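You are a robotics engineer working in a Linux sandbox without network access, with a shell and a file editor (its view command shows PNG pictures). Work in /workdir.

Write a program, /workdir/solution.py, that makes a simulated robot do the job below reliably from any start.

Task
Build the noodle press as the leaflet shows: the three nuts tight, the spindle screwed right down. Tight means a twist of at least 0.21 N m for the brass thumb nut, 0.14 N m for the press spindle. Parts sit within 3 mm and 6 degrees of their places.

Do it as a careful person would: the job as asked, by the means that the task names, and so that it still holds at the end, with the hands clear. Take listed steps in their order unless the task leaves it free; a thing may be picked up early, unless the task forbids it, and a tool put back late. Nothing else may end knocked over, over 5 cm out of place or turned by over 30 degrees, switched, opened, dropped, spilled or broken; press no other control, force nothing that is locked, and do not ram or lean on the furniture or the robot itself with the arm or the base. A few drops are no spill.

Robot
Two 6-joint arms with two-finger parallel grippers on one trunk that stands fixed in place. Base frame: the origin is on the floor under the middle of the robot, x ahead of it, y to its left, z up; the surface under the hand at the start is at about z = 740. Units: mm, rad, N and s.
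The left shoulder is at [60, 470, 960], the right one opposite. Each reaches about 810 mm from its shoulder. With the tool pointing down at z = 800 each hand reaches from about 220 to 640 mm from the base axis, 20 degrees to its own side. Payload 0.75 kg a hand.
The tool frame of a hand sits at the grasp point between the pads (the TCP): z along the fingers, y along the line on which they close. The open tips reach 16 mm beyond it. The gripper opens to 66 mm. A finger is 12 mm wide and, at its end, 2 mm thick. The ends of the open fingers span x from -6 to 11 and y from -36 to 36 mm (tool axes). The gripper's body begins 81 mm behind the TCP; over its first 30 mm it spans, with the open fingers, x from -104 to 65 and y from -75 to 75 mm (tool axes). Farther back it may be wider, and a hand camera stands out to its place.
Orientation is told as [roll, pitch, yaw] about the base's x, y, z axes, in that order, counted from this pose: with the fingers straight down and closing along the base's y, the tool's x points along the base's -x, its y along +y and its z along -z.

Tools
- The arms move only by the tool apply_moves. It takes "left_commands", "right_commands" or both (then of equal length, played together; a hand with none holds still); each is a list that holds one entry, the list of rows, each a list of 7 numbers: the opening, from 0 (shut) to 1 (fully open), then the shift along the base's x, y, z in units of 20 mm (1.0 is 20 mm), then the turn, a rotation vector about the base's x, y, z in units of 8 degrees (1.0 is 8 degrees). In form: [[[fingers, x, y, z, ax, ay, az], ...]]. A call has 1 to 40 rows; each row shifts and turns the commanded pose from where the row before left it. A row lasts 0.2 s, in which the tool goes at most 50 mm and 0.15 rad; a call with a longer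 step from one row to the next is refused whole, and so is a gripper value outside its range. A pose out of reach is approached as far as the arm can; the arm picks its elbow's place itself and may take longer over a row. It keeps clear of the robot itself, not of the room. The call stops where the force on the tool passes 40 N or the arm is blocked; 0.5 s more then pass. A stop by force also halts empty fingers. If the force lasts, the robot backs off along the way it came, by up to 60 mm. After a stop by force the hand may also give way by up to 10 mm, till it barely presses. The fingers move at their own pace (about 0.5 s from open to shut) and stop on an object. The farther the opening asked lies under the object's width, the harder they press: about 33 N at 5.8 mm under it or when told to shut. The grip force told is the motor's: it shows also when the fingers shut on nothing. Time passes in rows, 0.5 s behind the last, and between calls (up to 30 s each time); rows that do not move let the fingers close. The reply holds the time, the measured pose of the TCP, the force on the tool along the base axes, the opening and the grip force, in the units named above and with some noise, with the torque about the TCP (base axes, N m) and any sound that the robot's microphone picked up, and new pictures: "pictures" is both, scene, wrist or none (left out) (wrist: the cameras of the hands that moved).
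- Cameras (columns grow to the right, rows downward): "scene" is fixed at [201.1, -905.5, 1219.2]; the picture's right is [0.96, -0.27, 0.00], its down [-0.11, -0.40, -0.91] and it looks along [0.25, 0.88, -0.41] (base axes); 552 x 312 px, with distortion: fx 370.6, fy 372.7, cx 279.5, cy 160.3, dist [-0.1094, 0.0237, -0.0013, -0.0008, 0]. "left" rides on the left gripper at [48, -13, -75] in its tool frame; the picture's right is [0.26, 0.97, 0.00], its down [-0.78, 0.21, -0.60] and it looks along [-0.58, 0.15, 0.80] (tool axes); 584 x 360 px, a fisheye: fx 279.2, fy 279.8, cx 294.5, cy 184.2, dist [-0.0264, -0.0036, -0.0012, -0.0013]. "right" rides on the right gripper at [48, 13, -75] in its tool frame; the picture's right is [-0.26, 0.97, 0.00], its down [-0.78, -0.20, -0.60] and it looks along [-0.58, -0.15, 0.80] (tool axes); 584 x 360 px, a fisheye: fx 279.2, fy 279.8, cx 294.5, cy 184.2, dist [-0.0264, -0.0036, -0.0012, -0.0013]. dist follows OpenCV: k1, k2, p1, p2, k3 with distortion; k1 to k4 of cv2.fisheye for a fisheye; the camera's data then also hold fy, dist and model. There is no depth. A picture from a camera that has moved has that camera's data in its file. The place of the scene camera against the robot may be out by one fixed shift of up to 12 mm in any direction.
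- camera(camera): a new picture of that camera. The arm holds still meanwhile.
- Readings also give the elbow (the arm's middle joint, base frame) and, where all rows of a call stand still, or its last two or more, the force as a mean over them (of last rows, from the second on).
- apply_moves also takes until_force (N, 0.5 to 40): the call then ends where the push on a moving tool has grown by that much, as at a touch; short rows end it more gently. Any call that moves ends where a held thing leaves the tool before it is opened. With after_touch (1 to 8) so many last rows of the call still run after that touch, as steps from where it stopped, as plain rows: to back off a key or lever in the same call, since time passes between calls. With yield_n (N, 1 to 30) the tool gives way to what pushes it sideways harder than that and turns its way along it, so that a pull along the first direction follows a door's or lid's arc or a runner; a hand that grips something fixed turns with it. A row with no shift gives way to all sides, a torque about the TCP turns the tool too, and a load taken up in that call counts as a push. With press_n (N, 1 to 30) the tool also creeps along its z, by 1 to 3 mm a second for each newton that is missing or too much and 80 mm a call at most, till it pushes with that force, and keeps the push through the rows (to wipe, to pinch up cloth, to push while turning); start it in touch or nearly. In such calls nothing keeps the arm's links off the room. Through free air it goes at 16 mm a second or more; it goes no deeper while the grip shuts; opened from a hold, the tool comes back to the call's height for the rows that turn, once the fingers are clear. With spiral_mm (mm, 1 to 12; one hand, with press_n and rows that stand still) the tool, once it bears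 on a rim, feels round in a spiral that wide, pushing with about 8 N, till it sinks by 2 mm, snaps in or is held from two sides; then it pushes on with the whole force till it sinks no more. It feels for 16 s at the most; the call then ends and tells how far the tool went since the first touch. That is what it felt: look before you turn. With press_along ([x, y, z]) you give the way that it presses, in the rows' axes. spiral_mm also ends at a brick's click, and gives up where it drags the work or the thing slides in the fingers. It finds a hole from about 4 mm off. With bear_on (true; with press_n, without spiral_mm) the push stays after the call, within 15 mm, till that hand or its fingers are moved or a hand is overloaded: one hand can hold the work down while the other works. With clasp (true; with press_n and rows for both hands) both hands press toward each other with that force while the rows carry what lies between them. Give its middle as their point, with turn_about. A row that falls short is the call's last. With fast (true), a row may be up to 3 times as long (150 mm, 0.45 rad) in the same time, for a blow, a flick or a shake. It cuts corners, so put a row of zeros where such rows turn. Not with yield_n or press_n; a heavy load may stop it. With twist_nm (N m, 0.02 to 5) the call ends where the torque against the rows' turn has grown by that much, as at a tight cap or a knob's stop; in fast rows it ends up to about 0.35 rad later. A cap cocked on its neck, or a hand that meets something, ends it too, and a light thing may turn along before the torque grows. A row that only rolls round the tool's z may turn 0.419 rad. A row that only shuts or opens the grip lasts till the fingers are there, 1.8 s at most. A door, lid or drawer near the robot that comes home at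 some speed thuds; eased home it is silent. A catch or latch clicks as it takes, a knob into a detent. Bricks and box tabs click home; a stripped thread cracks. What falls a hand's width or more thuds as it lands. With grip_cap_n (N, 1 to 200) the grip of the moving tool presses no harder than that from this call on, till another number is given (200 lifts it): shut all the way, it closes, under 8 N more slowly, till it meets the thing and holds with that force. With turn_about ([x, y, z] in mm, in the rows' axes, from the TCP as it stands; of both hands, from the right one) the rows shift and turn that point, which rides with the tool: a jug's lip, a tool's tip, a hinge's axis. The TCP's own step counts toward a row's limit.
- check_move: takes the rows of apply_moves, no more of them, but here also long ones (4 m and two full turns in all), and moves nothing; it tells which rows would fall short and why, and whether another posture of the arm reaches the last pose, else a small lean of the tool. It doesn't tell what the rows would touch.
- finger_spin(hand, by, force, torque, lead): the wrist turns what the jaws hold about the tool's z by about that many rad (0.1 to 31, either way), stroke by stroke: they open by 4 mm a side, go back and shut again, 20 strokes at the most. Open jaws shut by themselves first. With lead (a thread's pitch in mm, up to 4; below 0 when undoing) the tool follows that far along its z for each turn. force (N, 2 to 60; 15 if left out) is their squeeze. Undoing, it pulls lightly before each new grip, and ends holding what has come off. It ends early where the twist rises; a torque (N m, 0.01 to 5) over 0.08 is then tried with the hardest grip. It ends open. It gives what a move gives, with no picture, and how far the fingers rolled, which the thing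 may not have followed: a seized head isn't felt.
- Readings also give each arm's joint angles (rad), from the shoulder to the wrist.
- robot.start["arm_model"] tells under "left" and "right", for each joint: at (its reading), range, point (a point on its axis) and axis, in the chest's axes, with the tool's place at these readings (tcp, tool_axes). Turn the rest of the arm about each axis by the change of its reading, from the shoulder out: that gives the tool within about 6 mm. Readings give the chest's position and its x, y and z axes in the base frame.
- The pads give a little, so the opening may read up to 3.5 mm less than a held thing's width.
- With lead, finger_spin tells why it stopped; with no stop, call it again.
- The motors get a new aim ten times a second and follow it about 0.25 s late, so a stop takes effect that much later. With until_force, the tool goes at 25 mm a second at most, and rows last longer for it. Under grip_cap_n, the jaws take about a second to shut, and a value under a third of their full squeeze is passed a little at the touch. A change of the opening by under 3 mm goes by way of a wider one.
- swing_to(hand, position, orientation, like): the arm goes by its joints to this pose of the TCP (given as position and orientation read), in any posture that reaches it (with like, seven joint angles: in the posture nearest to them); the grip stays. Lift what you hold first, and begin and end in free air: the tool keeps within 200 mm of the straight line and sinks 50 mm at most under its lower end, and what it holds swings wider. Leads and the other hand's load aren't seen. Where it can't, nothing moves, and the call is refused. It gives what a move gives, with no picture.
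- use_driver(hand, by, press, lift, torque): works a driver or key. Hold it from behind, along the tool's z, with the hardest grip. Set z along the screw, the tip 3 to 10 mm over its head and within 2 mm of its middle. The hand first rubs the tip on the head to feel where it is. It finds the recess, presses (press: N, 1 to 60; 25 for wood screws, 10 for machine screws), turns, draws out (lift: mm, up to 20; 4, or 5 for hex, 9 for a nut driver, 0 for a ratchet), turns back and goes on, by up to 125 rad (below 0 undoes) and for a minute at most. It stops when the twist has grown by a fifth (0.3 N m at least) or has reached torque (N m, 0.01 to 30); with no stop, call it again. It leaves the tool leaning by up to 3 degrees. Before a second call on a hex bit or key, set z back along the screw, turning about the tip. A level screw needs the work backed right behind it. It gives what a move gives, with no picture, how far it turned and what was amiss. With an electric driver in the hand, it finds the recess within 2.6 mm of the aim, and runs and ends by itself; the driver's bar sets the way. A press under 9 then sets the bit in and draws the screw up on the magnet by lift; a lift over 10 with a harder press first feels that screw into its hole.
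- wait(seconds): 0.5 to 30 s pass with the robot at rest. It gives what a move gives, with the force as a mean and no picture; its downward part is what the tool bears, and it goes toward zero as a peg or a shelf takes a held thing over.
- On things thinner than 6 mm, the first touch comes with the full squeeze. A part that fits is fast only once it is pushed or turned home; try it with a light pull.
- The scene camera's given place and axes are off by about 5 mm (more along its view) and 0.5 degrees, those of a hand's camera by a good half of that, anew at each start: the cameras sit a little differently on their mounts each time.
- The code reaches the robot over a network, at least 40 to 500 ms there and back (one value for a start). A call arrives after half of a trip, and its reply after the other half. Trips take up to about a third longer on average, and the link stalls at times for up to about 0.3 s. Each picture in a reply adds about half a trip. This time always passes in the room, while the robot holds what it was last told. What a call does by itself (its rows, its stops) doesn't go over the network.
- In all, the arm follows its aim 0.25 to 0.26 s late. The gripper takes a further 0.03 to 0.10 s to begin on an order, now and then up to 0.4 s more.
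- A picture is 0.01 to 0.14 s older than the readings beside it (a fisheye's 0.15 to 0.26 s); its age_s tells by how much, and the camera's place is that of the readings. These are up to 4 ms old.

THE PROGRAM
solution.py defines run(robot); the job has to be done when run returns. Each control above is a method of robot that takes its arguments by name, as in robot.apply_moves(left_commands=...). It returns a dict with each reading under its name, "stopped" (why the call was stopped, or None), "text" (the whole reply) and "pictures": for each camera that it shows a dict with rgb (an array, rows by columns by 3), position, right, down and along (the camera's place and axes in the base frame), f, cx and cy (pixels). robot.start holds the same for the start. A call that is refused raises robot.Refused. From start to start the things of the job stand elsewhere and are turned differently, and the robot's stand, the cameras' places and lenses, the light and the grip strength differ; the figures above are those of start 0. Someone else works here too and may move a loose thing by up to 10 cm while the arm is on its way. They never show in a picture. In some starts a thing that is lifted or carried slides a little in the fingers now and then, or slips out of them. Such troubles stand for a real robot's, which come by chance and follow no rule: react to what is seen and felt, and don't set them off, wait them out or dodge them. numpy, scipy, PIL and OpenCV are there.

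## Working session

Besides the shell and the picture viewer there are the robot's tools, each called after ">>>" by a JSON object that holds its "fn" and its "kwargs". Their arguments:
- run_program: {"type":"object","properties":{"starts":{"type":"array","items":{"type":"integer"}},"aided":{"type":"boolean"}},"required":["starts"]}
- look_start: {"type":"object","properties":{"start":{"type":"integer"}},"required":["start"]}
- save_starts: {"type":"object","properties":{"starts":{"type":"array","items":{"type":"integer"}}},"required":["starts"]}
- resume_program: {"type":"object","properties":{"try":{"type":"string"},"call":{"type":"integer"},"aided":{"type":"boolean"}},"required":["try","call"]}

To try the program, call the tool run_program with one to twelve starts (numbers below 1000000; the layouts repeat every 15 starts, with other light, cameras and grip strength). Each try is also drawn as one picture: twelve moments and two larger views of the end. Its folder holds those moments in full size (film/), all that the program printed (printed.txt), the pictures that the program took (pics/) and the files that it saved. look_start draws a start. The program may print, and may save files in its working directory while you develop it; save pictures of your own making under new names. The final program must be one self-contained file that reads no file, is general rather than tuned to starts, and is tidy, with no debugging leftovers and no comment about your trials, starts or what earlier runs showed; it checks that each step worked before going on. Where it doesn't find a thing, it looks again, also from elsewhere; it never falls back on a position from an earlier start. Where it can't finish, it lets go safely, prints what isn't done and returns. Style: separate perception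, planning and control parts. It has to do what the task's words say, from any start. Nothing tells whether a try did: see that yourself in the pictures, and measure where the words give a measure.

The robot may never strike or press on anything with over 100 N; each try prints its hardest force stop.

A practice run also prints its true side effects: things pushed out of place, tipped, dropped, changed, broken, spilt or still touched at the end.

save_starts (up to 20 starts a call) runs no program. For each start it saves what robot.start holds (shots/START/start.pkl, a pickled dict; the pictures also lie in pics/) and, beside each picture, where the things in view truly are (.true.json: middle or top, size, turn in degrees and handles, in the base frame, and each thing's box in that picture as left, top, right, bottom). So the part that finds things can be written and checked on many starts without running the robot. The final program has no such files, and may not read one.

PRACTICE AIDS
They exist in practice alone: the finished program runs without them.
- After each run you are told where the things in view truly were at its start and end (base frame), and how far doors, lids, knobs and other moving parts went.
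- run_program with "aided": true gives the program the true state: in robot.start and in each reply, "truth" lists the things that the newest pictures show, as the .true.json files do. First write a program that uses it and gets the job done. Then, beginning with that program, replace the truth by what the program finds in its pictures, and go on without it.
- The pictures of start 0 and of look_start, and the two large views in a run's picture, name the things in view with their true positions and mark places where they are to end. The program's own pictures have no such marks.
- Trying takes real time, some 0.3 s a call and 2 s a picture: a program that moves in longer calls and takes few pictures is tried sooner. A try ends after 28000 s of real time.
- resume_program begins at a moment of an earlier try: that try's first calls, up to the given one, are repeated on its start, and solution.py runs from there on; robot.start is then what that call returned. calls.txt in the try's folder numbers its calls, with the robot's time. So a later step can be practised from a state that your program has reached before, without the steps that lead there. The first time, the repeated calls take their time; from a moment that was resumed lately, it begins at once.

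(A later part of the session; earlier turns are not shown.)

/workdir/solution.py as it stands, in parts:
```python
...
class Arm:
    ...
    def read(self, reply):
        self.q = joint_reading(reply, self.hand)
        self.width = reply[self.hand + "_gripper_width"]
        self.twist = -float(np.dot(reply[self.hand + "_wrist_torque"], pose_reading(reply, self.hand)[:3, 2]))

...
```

```bash
cd /workdir && cat src/34_parts.py src/36_scene.py
```

```text
# ======================================================================================
# Perception: finding the loose parts
# ======================================================================================

FREE = np.array([0.15, 0.15, 0.15, 5.0, 5.0, 4.0])
ASKEW = np.array([0.04, 0.04, 0.04, 2.0, 2.0, 1.0])
CLEARLY_SEEN = 0.36
NUT_TURNED_OVER = pose(rot_y(np.pi), Z * sum(NUT.solids[0].z))


class Relief:
    """The views' edges laid over each other at each height, in which a shape is sought at all places at once."""

    RISE, MARGIN = 10 / 3, 45

    def __init__(self, views, plan, boards):
        self.views, self.plan, self.layers = views, plan, {}
        self.board_rims = on_boards(boards, plan.at(0), 5) & ~on_boards(boards, plan.at(0), -4)

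    def layer(self, level):
        if level not in self.layers:
            points, total, weights = self.plan.at(TABLE_Z + level * self.RISE), 0.0, 0.0
            for view in self.views:
                pixels = view.project(points)
                along_x, along_y = np.gradient(pixels @ [1, 1j])
                weight = view.shows(pixels) * np.minimum(1, 300 / length(points - view.eye)) ** 4
                total = total + sampled(view.grain, pixels) @ [1, -1j] * np.exp(2j * np.angle(along_x + 1j * along_y)) * weight
                weights = weights + weight
            field = np.pad(total / (weights + 0.1) * np.where(self.board_rims & (level < 5), 0.3, 1), self.MARGIN)
            self.layers[level] = field.real.astype(np.float32), field.imag.astype(np.float32)
        return self.layers[level]

    def match(self, kind, T):
        """For each place, how well the edges agree with the outline from above of a kind posed about the origin."""
        above = carried(inverse(T), Z * 1e5)
        points, tangents = kind.edges(above, (2.5 + kind.reach / 9) / length(above))
        seen = ~kind.hides(points, above)
        points, turns = carried(T, points[seen]), -(unit(tangents[seen] @ T[:2, :3].T) @ [1, 1j]) ** 2
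        cells = np.round((points - Z * TABLE_Z) / [self.plan.cell, self.plan.cell, self.RISE]).astype(int) + [self.MARGIN, self.MARGIN, 0]
        rows, columns = self.plan.xy.shape[:2]
        total = np.zeros((rows, columns), np.float32)
        for (i, j, level), turn in zip(cells, turns):
            for field, weight in zip(self.layer(level), (turn.real, turn.imag)):
                cv2.scaleAdd(field[i:i + rows, j:j + columns], weight, total, total)
        return total / (len(points) + 2)


def resting(kind, R):
    """The pose of a turned kind with its middle over the origin and its lowest point at height 0."""
    return pose(R, np.r_[-(R @ kind.middle)[:2], -(kind.hull @ R[2]).min() - 0.1])


def attitudes(kind, tilt):
    """The ways in which a kind can face at a tilt given in degrees."""
    step, sine = 9.0 / kind.reach, abs(math.sin(math.radians(tilt)))
    period = np.pi if kind.either_way and tilt == 90 else TURN
    yaws = np.linspace(0, period, int(period * min(1, 1.5 * sine) / step) + 1, endpoint=False)
    spins = np.arange(0, TURN / kind.spokes, step) if kind.spokes and sine < 0.9 else [0.0]
    return [resting(kind, rot_z(yaw) @ rot_y(math.radians(tilt)) @ rot_z(spin)) for yaw in yaws for spin in spins]


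def likely_poses(relief, kind, tilts, boards, known):
    """The poses at which a kind matches best, apart from each other and from the known things."""
    plan = relief.plan
    poses = [shifted(T, Z * ground) for tilt in tilts for T in attitudes(kind, tilt) for ground in (TABLE_Z, BOARD_Z)[:1 + (tilt in kind.rests)]]
    raised = on_boards(boards, plan.at(0), 8)
    for foot in (thing for thing in known if thing.kind is FOOT):
        raised |= length(plan.xy - foot.T[:2, 3]) < FOOT_RADIUS
    barred = {False: on_boards(boards, plan.at(0), -kind.reach - 5), True: ~raised}
    best, which = np.zeros(plan.xy.shape[:2]), np.zeros(plan.xy.shape[:2], int)
    for index, T in enumerate(poses):
        score = relief.match(kind, T) * ~barred[carried(T, kind.hull)[:, 2].min() > TABLE_Z + 5]
        which[score > best] = index
        best = np.maximum(best, score)
    for thing in known:
        for piece in thing.kind.pieces if thing.kind in (*PARTS, LEAFLET) and thing.kind is not DISH else ():
            cells = (carried(thing.T, piece)[:, :2] - plan.xy[0, 0]) / plan.cell
            cv2.fillConvexPoly(best, cv2.convexHull(cells[:, ::-1].round().astype(np.int32)), 0)
    for _ in range(2 * kind.count + 3):
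        spot = plan.peak(best)
        if best.max() > 0.1:
            yield shifted(poses[which.flat[best.argmax()]], (*spot, 0))
        best[length(plan.xy - spot) < 14] = 0


def closest_views(views, point, count):
    showing = [view for view in views if view.shows(view.project(point))]
    return sorted(showing, key=lambda view: length(point - view.eye))[:count]


def colour_share(views, thing, blockers):
    """How much of what should show of the thing has its colour."""
    points, values = thing.skin[::3], [np.zeros(5)]
    for view in views:
        pixels = view.project(points[view.unhidden(points, {thing, *blockers})])
        values.append(likeness(sampled(view.smooth, pixels), view, thing.kind.colour))
    return float(np.concatenate(values).mean())


def seat(thing, boards):
    """Puts a thing that rests in one of its usual ways exactly on its ground; else leaves it as it was seen."""
    kind = thing.kind
    if kind.either_way and thing.T[2, 2] < 0:
        thing.T = thing.T @ pose(rot_y(np.pi), 2 * kind.middle)
    axis, tilt = thing.T[:3, 2], tilt_of(thing.T)
    rest = min(np.radians(kind.rests), key=lambda usual: abs(usual - tilt))
    T = resting(kind, swing(axis, rot_z(heading(axis)) @ rot_y(rest)[:, 2]) @ thing.T[:3, :3])
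    bottom = (thing.middle - carried(T, kind.middle))[2]
    ground = min((TABLE_Z, BOARD_Z), key=lambda z: abs(z - bottom))
    backed = on_boards(boards, thing.middle, 4 if ground == BOARD_Z else -4) == (ground == BOARD_Z)
    if backed and abs(bottom - ground) < 4.5 and abs(tilt - rest) < 0.02 + 2.0 / kind.reach:
        thing.T = shifted(T, (*thing.middle[:2], ground))
    thing.expect(FLAT if tilt_of(thing.T) < 1e-4 else ASKEW)


def evidence(views, thing, blockers):
    """How surely the views show the thing where it is thought to be, from 0 to 1."""
    edges = sweep(views, thing, np.zeros((1, 3)), blockers)[0]
    return edges * ramp(colour_share(views, thing, blockers), 0.0, 0.3)


def find_hub(views, thing, blockers):
    """Turns a nut over if the views show its small hub on the other side of its wheel; views along its axis cannot tell."""
    views = [view for view in views if abs(thing.T[:3, 2] @ unit(thing.middle - view.eye)) < 0.97]
    if thing.kind is NUT and views:
        others, other = [blocker for blocker in blockers if blocker is not thing], Thing(NUT, thing.T @ NUT_TURNED_OVER)
        mine, theirs = (edge_tally(views, nut, others) for nut in (thing, other))
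        if (theirs - mine) @ [1, -0.1] > 0.04 * mine[1]:
            thing.T = other.T


def sighting(views, kind, T, boards, known):
    """A thing fitted from a rough pose, and the evidence for it."""
    thing = Thing(kind, T, FREE)
    near = closest_views(views, thing.middle, 7)
    adjust(near, [thing], (3, 2.5, 2, 1.5, 1.2, 1), known, cameras=False)
    find_hub(near, thing, known)
    seat(thing, boards)
    adjust(near, [thing], (1.5, 1), known, cameras=False)
    sunk = ground_under(boards, thing.skin) - thing.skin[:, 2]
    return evidence(near, thing, known) * ramp(sunk.max(), 12, 4), thing


def sharpened(views, kind, T, known):
    """The pose close to a rough one at which the views agree best with a kind."""
    thing = Thing(kind, T)
    hinge = pose(p=thing.middle)
    poses = [hinge @ pose(rot_z(yaw)) @ inverse(hinge) @ T for yaw in span(0.24, 0.08)]
    move_to_best(closest_views(views, thing.middle, 7), thing, poses, grid(span(3.6, 1.2), span(3.6, 1.2), span(1.2, 1.2)), known)
    return thing.T


def ground_under(boards, points):
    return np.where(on_boards(boards, points, -3), BOARD_Z, TABLE_Z)


def overlap(a, b):
    """Whether two things would lie in each other."""
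    if length(a.middle - b.middle) > a.kind.reach + b.kind.reach or b.kind.colour == "wood":
        return False
    return any((cKDTree(p.skin).query(q.skin, distance_upper_bound=3.0)[0] < 3.0).mean() > 0.15 for p, q in ((a, b), (b, a)))


def find_parts(views, wanted, plan, boards, known, hints=(), refuted=()):
    """Finds as many as it can of the wanted kinds, first as they usually rest, then askew, then in what room is left.

    Hints are sightings on the press, which count for more and may touch what is known. A sighting counts for less
    where a hand has sought such a part in vain.
    """
    relief, found, wanted = Relief(views, plan, boards), [], list(wanted)
    candidates, hinted = [(score + 0.08, thing) for score, thing in hints], [thing for _, thing in hints]
    for usual, askew, least in ((True, False, 0.6), (False, True, 0.46), (True, True, CLEARLY_SEEN)):
        for kind in dict.fromkeys(wanted):
            odd = (9, 18) if kind.spokes and not usual else range(15, 90 if kind.either_way or kind.spokes else 180, 15)
            for tilts in [[tilt] for tilt in kind.rests] * usual + [odd] * askew:
                poses = list(likely_poses(relief, kind, tilts, boards, known + found))
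                poses += [sharpened(views, kind, T, known + found) for T in poses if usual and askew]
                candidates += [sighting(views, kind, T, boards, known + found) for T in poses]
        for score, thing in sorted(candidates, key=lambda candidate: -candidate[0]):
            others = found if thing in hinted else known + found
            score -= 0.14 * any(other.kind is thing.kind and length(other.middle - thing.middle) < 15 for other in refuted)
            if score > least and thing.kind in wanted and not any(overlap(thing, other) for other in others):
                wanted.remove(thing.kind)
                found.append(thing)
    return found


# ======================================================================================
# Perception: keeping track of everything
# ======================================================================================

FAINTLY_SEEN, FAIRLY_SEEN = 0.22, 0.32
UNDER_CAMERA = np.array([0.007, 0.007, 0.015, 4.0, 4.0, 2.0])
STANDING = np.array([1e-4, 1e-4, 0.05, 3.0, 3.0, 1.2])
IN_FINGERS = np.array([0.015, 0.15, 0.015, 4.0, 0.7, 4.0])
IN_ITS_SEAT = np.array([0.01, 0.01, 0.02, 1.5, 1.5, 0.5])
NEAR_ITS_SEAT = np.array([0.03, 0.03, 0.02, 1.5, 1.5, 2.0])
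ON_ITS_THREAD = np.array([0.005, 0.005, 0.05, 0.4, 0.4, 2.0])
CLOSE_FIT = (2.5, 2, 1.5, 1.2, 1, 1)


def upright(T, z):
    return pose(swing(T[:3, 2], Z) @ T[:3, :3], (*T[:2, 3], z))


def yawed(T, angles):
    return [nudged(T, np.r_[0, 0, angle, 0, 0, 0]) for angle in angles]


class Scene:
    """All that is known of the table: the foot with what is mounted on it, the loose parts and the fixtures."""

    def __init__(self, views):
        for calibration in {view.calibration for view in views}:
            calibrate_mount([view for view in views if view.calibration is calibration])
        for view in views:
            view.place()
        self.foot, self.boards = find_ground(views)
        if evidence(views, self.foot, ()) < CLEARLY_SEEN:
            raise Setback("the press foot was not found")
        self.fixtures = [find_leaflet(views, self.boards), Thing(PEGS, self.boards[0].T), Thing(STAND, self.boards[1].T)]
        middle = np.mean([board.middle[1] for board in self.boards])
        self.low, self.high = np.array([find_table_edge(views), middle - 620]), np.array([780, middle + 620])
        self.loose, self.refuted = [], []
        self.loose += find_parts(views, self.missing, self.plan(), self.boards, self.things)

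    @property
    def things(self):
        return self.foot.group + self.loose + self.fixtures

    @property
    def missing(self):
        known = [thing.kind for thing in self.things]
        return [kind for kind in PARTS for _ in range(kind.count - known.count(kind))]

    def mounted(self, kind):
        return [part for part in self.foot.riders if part.kind is kind]

    def cloud(self, without=()):
        """Points on all that a hand has to keep clear of."""
        return np.vstack([thing.skin for thing in self.things if thing not in without] + [ROBOT_STAND.skin]).astype(np.float32)

    def plan(self, centre=None, reach=np.inf):
        centre = self.low if centre is None else centre[:2]
        return Plan(2.5, np.clip(centre - reach, self.low, self.high - 50), np.clip(centre + reach, self.low + 50, self.high))

    def review(self, views, places, centre=None, reach=np.inf):
        """Checks what the views show against what is known, and seeks what has gone, also at places on the foot."""
        balance(views, self.boards)
        inside = [thing for thing in (self.foot, *self.loose) if centre is None or length(thing.middle[:2] - centre[:2]) < reach]
        for thing in inside:
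            near = closest_views(views, thing.middle, 6)
            if thing is self.foot and len(near) > 1:
                if self.track_foot(near) < CLEARLY_SEEN:
                    self.find_foot(views)
                self.foot.move_to(upright(self.foot.T, TABLE_Z))
                self.foot.expect(FLAT)
                adjust(near, [self.foot], CLOSE_FIT, self.things)
                self.review_dish(near)
            elif len(near) > 1 and self.track_part(near, thing) < CLEARLY_SEEN:
                self.loose.remove(thing)
        hints = [self.sighting_over(views, kind, self.foot.T @ T, heights) for kind, T, heights in places if kind in self.missing]
        self.loose += find_parts(views, self.missing, self.plan(centre, reach), self.boards, self.things, hints, self.refuted)

    def refute(self, part):
        """Forgets a loose part that a hand has sought in vain."""
        self.loose.remove(part)
        self.refuted.append(part)

    def review_dish(self, views):
        """Counts the dish as loose again, with all that stands over it, if something has knocked it out of its shallow seat."""
        for dish in self.mounted(DISH) if not self.mounted(NUT) else ():
            before, score = dish.T, evidence(views, dish, self.things)
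            clearer = self.track(views, dish, NEAR_ITS_SEAT, 45.0) > max(CLEARLY_SEEN, score + 0.1)
            if clearer and length((dish.T - self.foot.T)[:2, 3]) > 4.0:
                self.loose += [part for part in self.foot.riders if part.kind is not LONG_SLEEVE]
                self.foot.riders = self.mounted(LONG_SLEEVE)
            else:
                dish.T = before

    def sighting_over(self, views, kind, seat, heights):
        """The evidence for a part in a seat, or stuck at about one of the heights above it, and that part."""
        part, near = Thing(kind, seat), closest_views(views, seat[:3, 3], 6)
        tips = np.outer(np.arange(0, np.pi, 0.06), Z) if kind is SPINDLE else np.vstack([np.zeros(3), circle(6) * 0.07, circle(8) * 0.15])
        twists = np.array([np.r_[tip, 0, 0, height] for tip in tips for height in heights])
        shifts = grid(span(1.5, 1.5), span(1.5, 1.5), span(7.5, 1.5))
        move_to_best(near, part, [nudged(seat, twist) for twist in twists], shifts, self.things, doubt=0.2 * length(twists[:, None, :2]))
        part.expect(ASKEW)
        adjust(near, [part], CLOSE_FIT, self.things, cameras=False)
        return evidence(near, part, self.things), part

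    def find_foot(self, views):
        """Seeks the foot after someone has moved it."""
        plan, old = self.plan(self.foot.middle, 160), upright(self.foot.T, TABLE_Z)
        spot = plan.peak(Relief(views, plan, self.boards).match(DISC, pose(p=Z * TABLE_Z)))
        poses = yawed(pose(old[:3, :3], (*spot, TABLE_Z)), span(TURN / 6, 0.025))
        move_to_best(views, self.foot, poses, grid(span(3, 1.5), span(3, 1.5), [0]), spacing=12)
        if self.track_foot(views) < FAINTLY_SEEN:
            self.foot.move_to(old)
            raise Setback("the press foot was not found")

    def track(self, views, thing, spread, reach, yaws=(0.0,)):
        """Refits a thing that should be near where it was; it stays there unless the views bear out the fit."""
        balance(views, self.boards)
        before, shifts = thing.T, grid(span(reach, 1.0), span(reach, 1.0), [0])
        move_to_best(views, thing, yawed(before, yaws), shifts, self.things, doubt=0.003 * length(shifts) + 0.5 * np.abs(yaws)[:, None])
        thing.expect(spread)
        adjust(views, [thing], CLOSE_FIT, self.things, cameras=False)
        score = evidence(views, thing, self.things)
        if score < FAINTLY_SEEN:
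            thing.move_to(before)
        return score

    def track_foot(self, views, reach=9.0):
        self.foot.move_to(upright(self.foot.T, TABLE_Z))
        return self.track(views, self.foot, UNDER_CAMERA, reach, span(0.06, 0.015))

    def track_part(self, views, part):
        level = tilt_of(part.T) < 0.01
        yaws = span(0.06, 0.02) if part.kind.spokes or not level else (0.0,)
        score = self.track(views, part, STANDING if level else ASKEW, 11.0, yaws)
        if score > FAIRLY_SEEN:
            find_hub(views, part, self.things)
        return score

    def track_held(self, view, part, in_hand):
        """Refits a held part, which may have slid, spun or swung in the fingers, seeking ever farther; returns the evidence for it."""
        balance([view], self.boards)
        tool, fits = view.tool, []
        pads = tool @ pose(p=(PAD_MIDDLE, 0, 8))
        for slide, spin, sway, trust in ((7, 0.24, 0.24, 0.0), (14, 0.48, 0.48, 0.0), (8, 0, 1.6, -0.1)):
            part.T, slides = tool @ in_hand, grid(span(slide, 0.8), span(1, 1), span(slide, 0.8))
            for hinge, turn, most in [(part.T, rot_z, spin)] * bool(part.kind.spokes and spin) + [(pads, rot_y, sway)]:
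                angles = span(most, 0.03)
                poses = [hinge @ pose(turn(angle)) @ inverse(hinge) @ part.T for angle in angles]
                doubt = 0.06 * abs(angles)[:, None] / most + 0.042 * length(slides * [1, 3, 1]) / slide
                move_to_best([view], part, poses, slides @ tool[:3, :3].T, self.things, doubt=doubt)
            part.expect(IN_FINGERS, pads)
            adjust([view], [part], (4, 3) + CLOSE_FIT, self.things, cameras=False)
            fits.append((evidence([view], part, self.things) + trust, part.T))
            if fits[-1][0] > CLEARLY_SEEN:
                return fits[-1][0]
        score, part.T = max(fits, key=lambda fit: fit[0])
        return score

    def track_seated(self, view, part, seat, highest):
        """Fits a part that was let go over its seat, and may have stuck on its way down."""
        shifts = grid(span(2, 1.0), span(2, 1.0), np.arange(0, highest, 1.0))
        move_to_best([view], part, [seat], shifts, self.things, doubt=0.02 * length(shifts[:, :2]) + 0.001 * shifts[:, 2])
        part.expect(NEAR_ITS_SEAT)
        adjust([view], [part], CLOSE_FIT, self.things, cameras=False)
        return evidence([view], part, self.things)

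    def track_screw(self, view, part, lowest):
        """Fits a nut or the spindle somewhere on its thread, above its lowest pose."""
        poses = yawed(lowest, np.arange(0, np.pi, 0.02) if part.kind.spokes else [0.0])
        shifts = grid(span(1, 1.0), span(1, 1.0), np.arange(-1, 18, 0.5))
        move_to_best([view], part, poses, shifts, self.things, doubt=0.02 * length(shifts[:, :2]))
        part.expect(ON_ITS_THREAD)
        adjust([view], [part], CLOSE_FIT, self.things, cameras=False)
        return evidence([view], part, self.things)

    def follow_foot(self, view, rod, pin, turn):
        """Refits the foot after one of its rods was drawn to the pin, which turned it by about that much."""
        held = pose(rot_z(turn) @ (self.foot.T @ rod)[:3, :3], (*pin[:2], TABLE_Z))
        poses = [T @ inverse(rod) for T in yawed(held, span(0.6, 0.015))]
        move_to_best([view], self.foot, poses, grid(span(6, 1.5), span(6, 1.5), [0]), self.things, 10)
        return self.track_foot([view])
```

```bash
cd /workdir && cat src/40_planning.py | head -250
```

```text
# ======================================================================================
# Planning: the leaflet's steps, and the ways to hold each part
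# ======================================================================================

# `rest` and `entry` are heights of a part's underside above the table: in its seat, and where it first meets its guide.
# It is first pushed in by `probe`, and may be let go as far as `drop` above its rest.
Step = collections.namedtuple("Step", "kind seats rest entry probe drop guide")
CENTRE = [np.eye(4)]
STEPS = [
    Step(DISH, CENTRE, 13, 15, 3.5, 0, FOOT),
    Step(LONG_SLEEVE, RODS, 13, ROD_TOP, 11, 45, FOOT),
    Step(HOLDER, CENTRE, 73, ROD_TOP, 8, 25, FOOT),
    Step(CUP, CENTRE, 53, 81, 11, 5, HOLDER),
    Step(PISTON, CENTRE, 56, 103, 10, 20, CUP),
    Step(SHORT_SLEEVE, RODS, 81, ROD_TOP, 11, 25, FOOT),
    Step(BRIDGE, CENTRE, 126, ROD_TOP, 10, 0, FOOT),
    Step(NUT, RODS, 143.5, ROD_TOP, 8.5, 0, FOOT),
    Step(SPINDLE, CENTRE, 131, 150, 11, 0, BRIDGE),
]
SET_DOWN = Step(None, (), 0, 8, 0, 0, None)
LOOKING_GAP = 16.0
# How far below, above and beside its rest a part may be seen and still sit in its seat.
SEAT_TOLERANCES = {DISH: (-4.5, 4.5, 2.5), LONG_SLEEVE: (-8, 8, 7), SHORT_SLEEVE: (-8, 8, 7), NUT: (-12, 3.3, 3.5), SPINDLE: (-12, 3.3, 3.5)}

Grip = collections.namedtuple("Grip", "tool width cost lean", defaults=(0.0, 0))
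LEANS = (0, 12, -12, 24, -24, 36, -36, 48, -48, 60, -60, 75, -75, 90, -90)


def grips_at(tips, closing, width, depths, toward=-Z, leans=LEANS, cost=0.0, lean_cost=0.0, best_lean=0):
    """Grips whose fingertips reach down to a point of the part; a depth tells how far beyond the TCP they hold it."""
    R = np.stack([np.cross(closing, toward), closing, toward], 1)
    grips = []
    for lean, depth in itertools.product(leans, depths):
        pad, turn = np.array([PAD_MIDDLE, 0, depth]), rot_y(math.radians(lean))
        beyond = max(turn[2] @ (FINGER_CORNERS[corner] - pad) for corner in ("toe", "heel"))
        tool = pose(R @ turn, tips - toward * beyond) @ pose(p=-pad)
        grips.append(Grip(tool, width, cost + 0.08 * (depth - depths[0]) + lean_cost * math.radians(lean - best_lean) ** 2, lean))
    return grips


def all_grips():
    wall, bearings = rot_y(0.43), [rot_z(a) for a in np.radians([30, 12, 48])]
    shallow = dict(leans=(12, 0, 24, -12, 36), lean_cost=12, best_lean=11)
    grips = {
        DISH: [grips_at((43.4, 0, 23) - 16 * wall[:, 2], s * wall[:, 0], 2.6, [6], -wall[:, 2], LEANS[:7], lean_cost=2) for s in (1, -1)],
        LONG_SLEEVE: [grips_at((0, 0, 38), Y, 18, [3, 9, 13])],
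        HOLDER: [grips_at(R @ (34.3, 0, 1), s * R[:, 0], 10, [12], **shallow) for R in bearings for s in (1, -1)]
        + [grips_at((0, 48, 1), s * X, 17.4, [12], cost=4, **shallow) for s in (1, -1)],
        CUP: [grips_at((0, 0, 34.5), Y, 55, [8, 12]), grips_at((0, 0, 22), Y, 55, [8], Z, cost=2)],
        PISTON: [grips_at((0, 0, 42), Y, 16, [3, 9], lean_cost=0.5), grips_at((0, 0, 16), Y, 16, [6], cost=1)],
        SHORT_SLEEVE: [grips_at((0, 0, 23), Y, 18, [3, 9, 13])],
        BRIDGE: [grips_at((0, 0, 11), rot_z(a)[:, 0], 30, [9], leans=LEANS[:9], lean_cost=1) for a in np.arange(8) * TURN / 24],
        NUT: [grips_at((0, 0, 2), Y, 28, [9, 12], lean_cost=1, best_lean=6), grips_at((0, 0, 13.5), Y, 28, [12], Z, cost=2)],
        SPINDLE: [grips_at((0, 0, 42), X, 21.8, [6], leans=LEANS[:9]), grips_at((7, 0, 35), Y, 21.8, [9], X, LEANS[:9], cost=2),
                  grips_at((0, 0, 42), Y, 21.8, [9], Z, LEANS[:11], cost=2)]
        + [grips_at((0, 21, 53.6) - 7 * rot_y(b)[:, 2], s * rot_y(b)[:, 0], 13, [9], -rot_y(b)[:, 2], LEANS[:5], cost=1.5)
           for b in span(1.4, 0.35) for s in (1, -1)],
    }
    return {kind: sum(groups, []) for kind, groups in grips.items()}


GRIPS = all_grips()


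def alike_poses(kind, T, spokes):
    """Poses in which a part with so many spokes looks the same as at T."""
    spins = np.arange(spokes) * TURN / spokes if spokes else heading(T[2, :2]) + np.arange(24) * TURN / 24
    poses = [T @ pose(rot_z(spin)) for spin in spins]
    return poses + [P @ pose(rot_y(np.pi), 2 * kind.middle) for P in poses if kind.either_way]


def seat_spokes(step):
    return 3 if step.kind in (HOLDER, BRIDGE) else 0


def squared_up(T, seat, spokes):
    """The pose in a seat that is nearest to the attitude T."""
    R = swing(T[:3, 2], seat[:3, 2]) @ T[:3, :3]
    if spokes:
        R = R @ rot_z(-wrapped(heading(R[:, 0] @ seat[:3, :3]), TURN / spokes))
    return pose(R, seat[:3, 3])


def holes_of(kind):
    return np.array([place[:3, 3] for place in (RODS if kind in (HOLDER, BRIDGE) else CENTRE)])


def entry_depths(step, T, seat):
    """How far each hole of a part at T has got on to its guide."""
    holes = holes_of(step.kind)
    off = carried(inverse(squared_up(T, seat, seat_spokes(step))) @ T, holes) - holes
    if step.kind is DISH:
        return np.where((length(off[:, :2]) < 2.3) & (off[:, 2] < 5), np.inf, 0.0)
    return np.where(length(off[:, :2]) < 5.0, step.entry - step.rest - off[:, 2], 0.0)


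def levelled(kind, T):
    """The pose T of a part made level about its highest hole."""
    pivot, R = max(carried(T, holes_of(kind)), key=lambda hole: hole[2]), swing(T[:3, 2], Z)
    return pose(R, pivot - R @ pivot) @ T


def sits(step, T, seat):
    """Whether a part at T lies in its seat."""
    gap = twist_between(squared_up(T, seat, seat_spokes(step)), T)
    lowest, highest, aside = SEAT_TOLERANCES.get(step.kind, (-4.5, 4.5, 3.5))
    level = length(gap[:2]) < 0.04 + 2.0 / step.kind.reach and abs(gap[2]) < 0.06
    return level and lowest < gap[5] < highest and length(gap[3:5]) < aside


def way_out(tool):
    """The direction nearest to straight up in which open fingers slide off what they held."""
    return unit(Z - tool[2, 1] * tool[:3, 1])


def hover_over(tool, part):
    """The pose above a grip from which the part is looked at."""
    tips = carried(tool, Z * FINGER_TIP)[2] - 5
    return shifted(tool, way_out(tool) * max(32.0, carried(part.T, part.kind.hull)[:, 2].max() + 10 - tips))


# ======================================================================================
# Planning: clearances and routes
# ======================================================================================

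class Shape:
    """A set of convex pieces."""

    def __init__(self, pieces):
        planes = []
        for piece in pieces:
            normals = np.unique(np.vstack([ConvexHull(piece).equations[:, :3], np.eye(3), -np.eye(3)]).round(1), axis=0)
            planes.append(np.c_[unit(normals), (piece @ unit(normals).T).max(0)])
        self.planes, self.starts = np.vstack(planes).astype(np.float32), np.cumsum([0] + [len(p) for p in planes[:-1]])
        self.corners = np.vstack(pieces)
        self.middle, self.half = (self.corners.max(0) + self.corners.min(0)) / 2, np.ptp(self.corners, axis=0) / 2

    def clearance(self, T, points, most=20.0):
        """How far at least the points lie from the shape at pose T."""
        local = (T[:3, :3].T.astype(np.float32) @ points.T) - (T[:3, 3] @ T[:3, :3]).astype(np.float32)[:, None]
        for axis in range(3):
            local = local[:, abs(local[axis] - self.middle[axis]) < self.half[axis] + most]
        if not local.size:
            return most
        return min(most, float(np.maximum.reduceat(self.planes[:, :3] @ local - self.planes[:, 3:], self.starts).min()))

    def headroom(self, T, boards):
        """How far the shape is above the table and the boards."""
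        corners = carried(T, self.corners)
        return (corners[:, 2] - ground_under(boards, corners)).min()


@functools.lru_cache(maxsize=64)
def hand_shape(opening):
    return Shape([side for piece in FINGER_PIECES for side in on_fingers(piece, opening)] + HAND_PIECES)


@functools.cache
def part_shape(kind):
    return Shape(kind.pieces)


def tightness(clearance, roomy=12.0):
    return np.inf if clearance < 1.5 else 0.03 * max(0.0, roomy - clearance) ** 2


def strain(q):
    """How awkward a posture is: a stretched arm or a straight wrist moves poorly."""
    if not within(WORKING_RANGE, q):
        return np.inf
    return 6 * max(0, 0.95 - q[2]) ** 2 + 5 * max(0, 0.6 - q[4]) ** 2 + 0.25 * q[3] ** 2 + 0.02 * q[5] ** 2


def cheapest(options, judge, bound=np.inf):
    """The least total cost among (cost, option) pairs, and its result; judge(option) gives a further cost and the result."""
    best = None
    for cost, option in sorted(options, key=lambda pair: pair[0]):
        if cost >= bound:
            break
        further, result = judge(option)
        if cost + further < bound:
            bound, best = cost + further, result
    return (np.inf if best is None else bound), best


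def raised(calibration, q, rise):
    """Joint angles that lift the tool, drawn toward the shoulder as far as the arm needs for it."""
    tool = shifted(calibration.tool(q), Z * rise)
    inward = unit((SHOULDER[calibration.hand] - tool[:3, 3]) * [1, 1, 0])
    for pull in range(0, 160, 15):
        lifted = calibration.joints(shifted(tool, inward * pull))
        if lifted is not None and lifted[2] > 0.45 and abs(lifted - q).max() < 1.2 and abs(lifted[5]) < 2.93:
            return lifted
    return None


def route(scene, calibration, start, end, opening, load=None, in_hand=None):
    """Stations in joint space from start to end, at the lowest height that is clear."""
    cloud = scene.cloud(without=[load])
    shapes = [(hand_shape(round(opening)), np.eye(4))] + ([(part_shape(load.kind), in_hand)] if load else [])

    def room(q):
        tool = calibration.tool(q)
        return min(min(shape.clearance(tool @ T, cloud), shape.headroom(tool @ T, scene.boards)) for shape, T in shapes)

    def shortfall(a, b, wanted):
        count = 2 + int(abs((b - a) * [1, 1, 1, 0.4, 0.4, 0.25]).max() / 0.03)
        worst = 0.0
        for q in np.linspace(a, b, count):
            worst = max(worst, wanted - room(q))
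            if worst > max(wanted, 2.0):
                return np.inf
        return 40 * worst

    def lifts(q):
        wanted = min(16.0, room(q)) - 2.0
        tops = [(rise, raised(calibration, q, rise) if rise else q) for rise in (0, 25, 50, 80, 110, 145, 185, 230)]
        return [(rise + shortfall(q, top, wanted) * (rise > 0), top) for rise, top in tops if top is not None]

    pairs = [(a + b, (up, down)) for (a, up), (b, down) in itertools.product(lifts(start), lifts(end))]
    stations = cheapest(pairs, lambda tops: (shortfall(*tops, 16.0), [*tops, end]))[1]
    if stations is None:
        raise Setback("no clear way for the %s arm" % calibration.hand)
    return stations


# ======================================================================================
# Planning: who takes a part, how, and where it goes
# ======================================================================================

Take = collections.namedtuple("Take", "T opening")
Put = collections.namedtuple("Put", "T drop seat")
Carry = collections.namedtuple("Carry", "hand part grip take put step")
RELEASE_GAP, DEAREST = 5.0, 16.0
RIM_MARKS = ring(FOOT_RADIUS, FOOT_HEIGHT, 25)
FOOT_MARKS = np.vstack([RIM_MARKS] + [carried(rod, grid([0], [0], np.linspace(30, ROD_TOP + 1, 9))) for rod in RODS])


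def nearest_hand(point):
    return min(HANDS, key=lambda hand: length(point[:2] - SHOULDER[hand][:2]))


class Planner:
    def __init__(self, scene, calibrations):
        self.scene, self.calibrations, self.failures = scene, calibrations, collections.Counter()

    def effort(self, hand, tool, above):
        """The cost of working at a tool pose and at another above it."""
```

```bash
cd /workdir && cat src/40_planning.py | tail -n +251; cat src/42_drag.py; cat tools/build.py
```

```text
        if tool[2, 2] > -0.3:
            return np.inf
        joints = self.calibrations[hand].joints
        low = joints(tool)
        if strain(low) == np.inf:
            return np.inf
        high = joints(above)
        return np.inf if high is None or abs(high - low).max() > 1.5 else max(strain(low), strain(high)) + 2 * (1 + tool[2, 2])

    def blindness(self, hand, part, T, grip):
        """The cost of seeing little of the foot, or a sleeve end on, while the part hovers at T."""
        view = preview(self.calibrations[hand], T @ grip.tool, grip.width)
        marks = carried(self.scene.foot.T, FOOT_MARKS)
        weights = 1 / (1 + (length(marks - T[:3, 3]) / 70) ** 2)
        seen = view.unhidden(marks, [Thing(part.kind, T)])
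        end_on = (part.kind in SLEEVES) * ramp(length(unit(view.eye - carried(T, part.kind.middle))[:2]), 0.26, 0.17)
        return 12 * max(0.0, 0.6 - np.average(seen, weights=weights)) ** 2 + 7 * ramp(seen[:len(RIM_MARKS)].mean(), 0.3, 0.0) + 2.5 * end_on

    def takes(self, hand, part, grip):
        options = []
        for T in alike_poses(part.kind, part.T, part.kind.spokes):
            tool = T @ grip.tool
            uphill = (part.kind is HOLDER) * max(0.0, T[2, :2] @ grip.tool[:2, 3])
            options.append((self.effort(hand, tool, shifted(tool, Z * 40)) + 0.3 * uphill, T))
        return [option for option in options if option[0] < np.inf]

    def judge_take(self, part, grip, T, cloud):
        tool, best = T @ grip.tool, (np.inf, None)
        poses = [shifted(tool, way_out(tool) * rise) for rise in (0, 16, 40)]
        for gap in (11, 6):
            shape = hand_shape(round(min(FULL_OPENING, grip.width + 2 * gap)))
            headroom = shape.headroom(tool, self.scene.boards)
            if headroom > 0.2:
                cost = 0.2 * max(0, 2 - headroom) + tightness(min(shape.clearance(P, cloud) for P in poses))
                if cost < best[0]:
                    cost += tightness(min(shape.clearance(P, part.skin.astype(np.float32)) for P in poses[:2]), 9.0)
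                    best = min(best, (cost, Take(T, min(FULL_OPENING, grip.width + 2 * gap))), key=lambda pair: pair[0])
        return best

    def puts(self, hand, kind, grip, step, seats):
        """Ways to bring a grip to the seats, a dict of poses."""
        rise = LOOKING_GAP + (step.entry if step is SET_DOWN else max(step.entry, ROD_TOP)) - step.rest
        slant = 2.5 * (math.acos(min(1.0, -grip.tool[2, 2])) / 0.63) ** 3 * (step.kind in (*SLEEVES, NUT))
        options = []
        for key, seat_pose in seats.items():
            for T in alike_poses(kind, seat_pose, seat_spokes(step))[:seat_spokes(step) or 24]:
                tool = T @ grip.tool
                options.append((self.effort(hand, tool, shifted(tool, Z * rise)) + slant, (T, key)))
        return [option for option in options if option[0] < np.inf]

    def judge_put(self, hand, part, grip, step, T, key, cloud):
        tool, shape = T @ grip.tool, hand_shape(round(min(FULL_OPENING, grip.width + 2 * RELEASE_GAP)))
        room = min(shape.clearance(shifted(tool, Z * (step.drop + rise)), cloud) for rise in (15, 35, 65, 100))
        if min(shape.clearance(shifted(tool, way_out(tool) * rise), carried(T, part.kind.skin).astype(np.float32)) for rise in (8, 18)) < 0:
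            return np.inf, None
        if step is SET_DOWN:
            cost = tightness(part_shape(part.kind).clearance(T, cloud, 30.0) - 8, 22.0) + 1e9 * (shape.headroom(tool, self.scene.boards) < 0.2)
        else:
            cost = self.blindness(hand, part, shifted(T, Z * (step.entry + LOOKING_GAP - step.rest)), grip)
        best = (np.inf, None)
        for drop in range(step.drop, -1, -5):
            room = min(room, shape.clearance(shifted(tool, Z * drop), cloud))
            if room < 1.5:
                break
            best = min(best, (cost + tightness(room, 9.0) + 0.03 * drop, Put(T, drop, key)), key=lambda pair: pair[0])
        return best

    def put(self, hand, part, grip, step, seats):
        """The best way to bring a part in a given grip to one of the seats."""
        cloud = self.scene.cloud(without=[part])
        return cheapest(self.puts(hand, part.kind, grip, step, seats), lambda option: self.judge_put(hand, part, grip, step, *option, cloud))

    def covered(self, part, ignore):
        """Whether another loose part lies over this one."""
        others = [other.skin for other in self.scene.loose if other is not part and other not in ignore]
        cloud = np.vstack(others + [ROBOT_STAND.skin]).astype(np.float32)
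        return any(part_shape(part.kind).clearance(shifted(part.T, Z * rise), cloud) < -3.0 for rise in range(8, 130, 4))

    def carry(self, part, step, seats, bound=DEAREST, ignore=()):
        """The best way to take a part to one of the seats in one grip."""
        if self.covered(part, ignore):
            return np.inf, None
        cloud = self.scene.cloud(without=[part, *ignore])
        near = [cloud[length(cloud[:, :2] - p[:2]) < 340] for p in (part.middle, np.mean([T[:3, 3] for T in seats.values()], 0))]
        options = []
        for hand, grip in itertools.product(HANDS, GRIPS[part.kind]):
            takes = self.takes(hand, part, grip) if length(part.middle - SHOULDER[hand]) < 830 else ()
            puts = self.puts(hand, part.kind, grip, step, seats) if takes else ()
            if puts:
                least = min(cost for cost, _ in takes) + min(cost for cost, _ in puts)
                doubt = 1.2 * self.failures[part.kind, hand, grip.lean]
                options.append((grip.cost + doubt + least, (hand, grip, takes, puts, least)))

        def judge(option):
            hand, grip, takes, puts, least = option
            taking, take = cheapest(takes, lambda T: self.judge_take(part, grip, T, near[0]), bound)
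            putting, put = cheapest(puts, lambda choice: self.judge_put(hand, part, grip, step, *choice, near[1]), bound - taking)
            return taking + putting - least, Carry(hand, part, grip, take, put, step)

        return cheapest(options, judge, bound)

    def free_spots(self, part, hands, keep_clear=(), count=4, lying=False, ignore=()):
        """Spots, best first, at which a part can be set on flat ground within reach of the hands; each is a dict of poses."""
        scene, kind = self.scene, part.kind
        radius = kind.reach if lying else kind.radius
        base = min(radius, 42.0)
        points = Plan(10, scene.low + (base + 25, 120), scene.high - 120).at(0).reshape(-1, 3)
        flat = on_boards(scene.boards, points, -base - 4) | ~on_boards(scene.boards, points, radius + 8)
        obstacles = np.vstack([scene.cloud(without=[part, *ignore])[:, :2], *keep_clear])
        room = cKDTree(obstacles).query(points[:, :2])[0] - (base + radius) / 2
        cost = np.where(flat & (room > 16), (np.maximum(0, 65 - room) / 28) ** 2, np.inf) + length(points - scene.foot.middle * [1, 1, 0]) / 400
        for hand in hands:
            distance = length(points[:, :2] - SHOULDER[hand][:2])
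            cost += (np.maximum(0, distance - 520) / 70) ** 2 + (np.maximum(0, 330 - distance) / 40) ** 2
        tilt, spots = math.radians(min(kind.rests, key=lambda rest: abs(rest - 90))), []
        while len(spots) < count and cost.min() < 25:
            best = points[cost.argmin()]
            yaws = heading(best - SHOULDER[hands[0]]) + np.arange(6) * TURN / 6
            poses = [resting(kind, rot_z(yaw) @ rot_y(-tilt)) for yaw in yaws] if lying else [np.eye(4)]
            spots.append({key: shifted(T, best + Z * ground_under(scene.boards, best)) for key, T in enumerate(poses)})
            cost[length(points - best) < 45] = np.inf
        return spots

    def move_aside(self, parts, keep_clear):
        """A carry that takes one of the parts to free ground; one that does not stand may be laid on its side."""
        user = nearest_hand(self.scene.foot.middle)
        options = [(rank / 2 + 4 * lying + (hand != user), (part, spot))
                   for part in parts for lying in {False, tilt_of(part.T) > 0.7} for hand in HANDS
                   for rank, spot in enumerate(self.free_spots(part, [hand], [keep_clear], 3, lying))]
        return cheapest(options, lambda option: self.carry(option[0], SET_DOWN, option[1]))[1]

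    def way_to(self, part, step, seats, ignore=()):
        """The cost of getting a part to a seat, and the first carry: straight there, or to a spot for a new grip."""
        best = self.carry(part, step, seats, ignore=ignore)
        surcharge = 3.0 + 6.0 * (part.kind is SPINDLE)
        if best[0] > surcharge + 2:
            for spot in self.free_spots(part, [nearest_hand(part.middle), nearest_hand(self.scene.foot.middle)], ignore=ignore):
                first, carry = self.carry(part, SET_DOWN, spot, min(DEAREST, best[0] - surcharge), ignore)
                if carry:
                    moved = Thing(part.kind, carry.put.T)
                    second = self.carry(moved, step, seats, min(DEAREST, best[0] - surcharge - first), [part, *ignore])[0]
                    best = min(best, (first + second + surcharge, carry), key=lambda pair: pair[0])
        return best

    def make_room(self, part, step, seats):
        """A carry that moves away a neighbour of a part, or of the spot where it would get a new grip."""
        movable = [other for other in self.scene.loose if other is not part and other.kind is not SPINDLE]
        wish = self.way_to(part, step, seats, movable)[1]
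        if wish is None:
            return None
        places = [wish.put.T[:2, 3]] * (wish.step is SET_DOWN) + [part.middle[:2]]
        ground = np.vstack([place + grid(span(75, 15), span(75, 15)) for place in places])
        gaps = [(length(other.skin[:, :2] - place).min() - part.kind.radius, other) for other in movable for place in places]
        carries = (self.move_aside([other], ground) for gap, other in sorted(gaps, key=lambda pair: pair[0]) if gap < 90)
        return next(filter(None, carries), None)

    def spot_for_load(self, hand, part, grip):
        """A pose on free ground for a part that is already held."""
        around = self.scene.foot.middle[:2] + np.vstack([circle(60) * radius for radius in (60, 120, 170)])[:, :2]
        spots = [spot for lying in (False, True) for spot in self.free_spots(part, [hand], [around], 4, lying)]
        as_held = [resting(part.kind, rot_z(yaw) @ part.T[:3, :3]) for yaw in (0, 0.7, -0.7)]
        spots += [{key: shifted(T, spot[0][:3, 3]) for key, T in enumerate(as_held)} for spot in spots[:4]]
        put = cheapest(enumerate(spots), lambda spot: self.put(hand, part, grip, SET_DOWN, spot))[1]
        if put is None:
            raise Setback("no place to set the %s down" % part.kind.name)
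        return put.T

    def turning_pose(self, part, thread, hands=HANDS):
        """The hand and the upright tool pose at which a stroke on a nut or the spindle begins."""
        options = []
        for hand, T in itertools.product(hands, alike_poses(SPINDLE, part.T, part.kind.spokes)):
            tool = pose(swing(T[:3, 2], Z) @ T[:3, :3] @ rot_z(np.pi / 2) @ TOOL_DOWN, carried(T, Z * thread.tcp))
            q, above = (self.calibrations[hand].joints(shifted(tool, Z * rise)) for rise in (0, 32))
            if q is not None and above is not None and above[2] > 0.3 and SIDE[hand] * q[5] < ROLL_LIMIT:
                options.append((-SIDE[hand] * q[5] - 8 * q[2], hand, tool))
        if not options:
            raise Setback("the %s lies out of reach" % part.kind.name)
        return min(options, key=lambda option: option[0])[1:]

    def check_room(self, hand, part, grip, step, T):
        """Makes sure that the hand still fits over the press after its load has swung."""
        if self.judge_put(hand, part, grip, step, T, 0, self.scene.cloud(without=[part]))[1] is None:
            raise Setback("the %s has swung too far in the fingers" % part.kind.name)

    def next_seats(self):
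        """The step and the pose of each seat that is to be filled next."""
        open_steps = [step for step in STEPS if self.open_seats(step)]
        return [(step, T) for step in open_steps[:1] for T in self.open_seats(step).values()]

    def likely_places(self):
        """Where on the foot the next parts may sit or have stuck: their kind, seat and heights above it."""
        back = inverse(self.scene.foot.T)
        return [(step.kind, back @ T, np.arange(-6, min(step.entry - step.rest, 80) + 7, 14)) for step, T in self.next_seats()]

    def open_seats(self, step):
        """The poses of the step's seats that are still empty, by their number."""
        seats = {key: self.seat_pose(step, key) for key in range(len(step.seats))}
        return {key: T for key, T in seats.items() if not any(length(p.T[:2, 3] - T[:2, 3]) < 30 for p in self.scene.mounted(step.kind))}

    def seat_pose(self, step, key):
        foot = self.scene.foot
        T = foot.T @ pose(p=step.seats[key][:3, 3] + Z * step.rest)
        for guide in self.scene.mounted(step.guide):
            T = shifted(T, (guide.middle - carried(foot.T, Z * (guide.middle - foot.T[:3, 3])[2])) * [1, 1, 0])
        return T

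    def next_carry(self, step):
        """The carry that gets on best with a step; a part that has stuck or fallen on the press goes first."""
        seats, parts = self.open_seats(step), [part for part in self.scene.loose if part.kind is step.kind]
        parts = [part for part in parts if length((part.middle - self.scene.foot.middle)[:2]) < FOOT_RADIUS] or parts
        options = [(0.0, part) for part in parts]
        cost, carry = cheapest(options, lambda part: self.carry(part, step, seats), 3.0)
        if carry is None:
            cost, carry = cheapest(options, lambda part: self.way_to(part, step, seats))
        for part in parts:
            ground = part.middle[:2] + grid(span(90, 15), span(90, 15))
            carry = carry or self.make_room(part, step, seats) or self.move_aside([part], ground)
        if carry is None:
            raise Setback("no way to take the %s to its place" % step.kind.name)
        return carry


# ======================================================================================
# Planning: drawing the foot near enough for an upright hand to turn the nuts and the spindle
# ======================================================================================

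NUT_REACH, SPINDLE_REACH = 570.0, 559.0
FOOT_GYRATION, DRAG_LAG = 60.0, 50.0
Drag = collections.namedtuple("Drag", "hand rod tool shift track")


def overreach(centres, yaws, margin=0.0):
    """How far beyond an upright hand's reach the worst of the nuts and the spindle is, for poses of the foot."""
    def distance(points):
        return np.min([length(points - SHOULDER[hand][:2]) for hand in HANDS], 0)

    angles = np.add.outer([heading(spoke[:3, 0]) for spoke in SPOKES], yaws)
    rods = centres + ROD_CIRCLE * np.stack([np.cos(angles), np.sin(angles)], -1)
    return np.maximum(0, np.maximum(distance(rods).max(0) - NUT_REACH, distance(centres) - SPINDLE_REACH) + margin)


def trailed(centre, pin, shifts, count=12):
    """The tracks of the foot's centre, and how far it turns, when a rod is moved by each of the shifts."""
    angles, tracks = np.full(len(shifts), heading(pin - centre)), []
    for done in np.arange(1, count + 1) / count:
        angles = angles + ROD_CIRCLE * (np.cos(angles) * shifts[:, 1] - np.sin(angles) * shifts[:, 0]) / count / (ROD_CIRCLE ** 2 + FOOT_GYRATION ** 2)
        tracks.append(pin + done * shifts - ROD_CIRCLE * np.stack([np.cos(angles), np.sin(angles)], 1))
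    return np.stack(tracks, 1), angles - heading(pin - centre)


def board_gap(boards, points):
    local = [abs(carried(inverse(board.T), points @ np.eye(2, 3))[..., :2]) - BOARD_HALF for board in boards]
    return np.min([length(np.maximum(p, 0)) for p in local], 0)


def next_drag(planner, farthest=np.inf):
    """The pull at a rod that brings the foot best within reach; None if it is, and no farther than that from either arm."""
    scene = planner.scene
    centre, yaw = scene.foot.T[:2, 3], heading(scene.foot.T[:3, 0])
    if overreach(centre, yaw) == 0 and all(length(centre - SHOULDER[hand][:2]) < farthest for hand in HANDS):
        return None
    shifts, options = grid(np.arange(-200, 41, 8), span(96, 8)), []
    for index, rod in enumerate(RODS):
        tracks, turns = trailed(centre, (scene.foot.T @ rod)[:2, 3], shifts)
        ends, gaps = tracks[:, -1], board_gap(scene.boards, tracks) - FOOT_RADIUS
        cost = 0.25 * overreach(ends, yaw + turns, 10.0) + 0.01 * length(shifts)
        cost += sum((np.maximum(0, length(ends - SHOULDER[hand][:2]) - 560) / 80) ** 2 for hand in HANDS)
        cost += 0.5 * np.maximum(0, min(12, board_gap(scene.boards, centre) - FOOT_RADIUS) - gaps.min(1))
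        cost += 0.2 * np.maximum(0, scene.low[0] + FOOT_RADIUS + 20 - ends[:, 0])
        options += [(cost[i], (index, np.r_[shifts[i], 0], np.vstack([centre, tracks[i]]))) for i in np.argsort(cost)[:12]]
    cloud = scene.cloud(without=scene.loose)

    def judge(option):
        index, shift, track = option
        pin = scene.foot.T @ RODS[index]
        stack = [part.skin for part in scene.foot.riders if part.kind is not NUT]
        tips = max([TABLE_Z + 85] + [points[length(points[:, :2] - pin[:2, 3]) < 16, 2].max(initial=0) + 4 for points in stack])
        holds = []
        for hand, grip, T in itertools.product(HANDS, grips_at((0, 0, 0), Y, 8, [6], leans=LEANS[:7]), alike_poses(CUP, upright(pin, tips), 0)):
            tool = T @ grip.tool
            cost = planner.effort(hand, tool, shifted(tool, Z * (TABLE_Z + ROD_TOP + 20 - tips))) + 1.5 * (1 - (unit(shift) @ tool[:3, 1]) ** 2)
            if cost < np.inf:
                holds.append((cost + planner.effort(hand, shifted(tool, shift + DRAG_LAG * unit(shift)), shifted(tool, shift + Z * 90)), (hand, tool)))
        return cheapest(holds, lambda hold: (tightness(hand_shape(50).clearance(hold[1], cloud)), Drag(hold[0], index, hold[1], shift, track)))

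    drag = cheapest(options, judge)[1]
    if drag is None:
        raise Setback("no way to draw the foot nearer")
    return drag


def swept_ground(drag):
    """Points on the ground that the foot passes over."""
    return (drag.track[:, None] + np.vstack([circle(48) * r for r in (FOOT_RADIUS, 60, 25)])[:, :2]).reshape(-1, 2)


def clearing_carry(planner, drag):
    """A carry that takes a loose part out of the foot's way, or None if the way is free."""
    ground = swept_ground(drag)
    tree = cKDTree(ground)
    blocking = [part for part in planner.scene.loose if tree.query(part.skin[:, :2])[0].min() < 18 and part.skin[:, 2].min() < BOARD_Z - 3]
    if not blocking:
        return None
    carry = planner.move_aside(blocking, ground)
    if carry is None:
        raise Setback("no way to clear the foot's way")
    return carry
"""build.py [final | dev [RUN CALL] [+extra.py]]"""
import sys,glob,pickle,zlib,base64,re
src=''.join(open(f).read() for f in sorted(glob.glob('/workdir/src/*.py')))
a=[x for x in sys.argv[1:] if x[0]!='+']; extra=[x[1:] for x in sys.argv[1:] if x[0]=='+']
if a[0]=='dev':
    res=''
    if len(a)>1:
        D=pickle.load(open('/workdir/runs/%s/state_%04d.pk'%(a[1],int(a[2])),'rb')); D['n']=int(a[2])
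        f=open('/workdir/runs/%s/log.pk'%a[1],'rb'); L=[]
        while True:
            try: L.append(pickle.load(f)[2])
            except Exception: break
        first=int(open('/workdir/runs/%s/trace.txt'%a[1]).readline().split()[0])
        last={}
        for r in L[:D['n']-first+1]: last.update({k:v for k,v in r.items() if k.startswith(('left_','right_'))})
        D['last']=last
        res=base64.b64encode(zlib.compress(pickle.dumps(D))).decode()
    src+=''.join(open('/workdir/dev/%s.py'%n).read() for n in ('log','state','instr'))+'_RESUME = %r\n'%res+''.join(open(e).read() for e in extra)
compile(src,'solution.py','exec')
open('/workdir/solution.py','w').write(src); print(len(src.splitlines()),'lines')
```

```bash
cd /workdir && export OPENBLAS_NUM_THREADS=1 && (time python tools/mock.py 3 1 0) 2>&1 | tail -8; python tools/build.py final; python -m pyflakes solution.py 2>&1 | head; cp -r src bak/src_025; cp solution.py bak/solution_025.py; grep -n "open(\|truth\|pickle\|TODO\|debug" solution.py | head; awk '{ if (length($0) > 150) c++ } END {print c}' solution.py
```

```text
The right hand has put a press spindle in its place.
A press spindle is home, tightened with 0.50 N m.
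The noodle press is built.
sim 947 s, 432 calls, cpu 29

real	0m30.034s
user	0m29.381s
sys	0m0.301s
2497 lines
python3.13: No module named pyflakes
2
```

```bash
cd /workdir && python - <<'E'
import ast,collections,re
s=open('solution.py').read()
t=ast.parse(s)
defs=[]
for n in ast.walk(t):
    if isinstance(n,(ast.FunctionDef,ast.ClassDef)): defs.append(n.name)
for n in t.body:
    if isinstance(n,ast.Assign):
        for x in ast.walk(n.targets[0]):
            if isinstance(x,ast.Name): defs.append(x.id)
for d in set(defs):
    c=len(re.findall(r'\b'+re.escape(d)+r'\b',s))
    if c<2: print('unused',d)
# unused locals/args
for n in ast.walk(t):
    if isinstance(n,ast.FunctionDef):
        st=set();ld=set()
        for x in ast.walk(n):
            if isinstance(x,ast.Name): (st if isinstance(x.ctx,ast.Store) else ld).add(x.id)
        args={a.arg for a in n.args.args}
        u=(st|args)-ld-{'_','self'}
        if u: print(n.name,u)
for i,l in enumerate(s.splitlines()):
    if len(l)>150: print(i+1,len(l))
E
```

```text
edge_gaps {'thing'}
edges {'eye'}
next_carry {'cost'}
1721 151
1758 151
```

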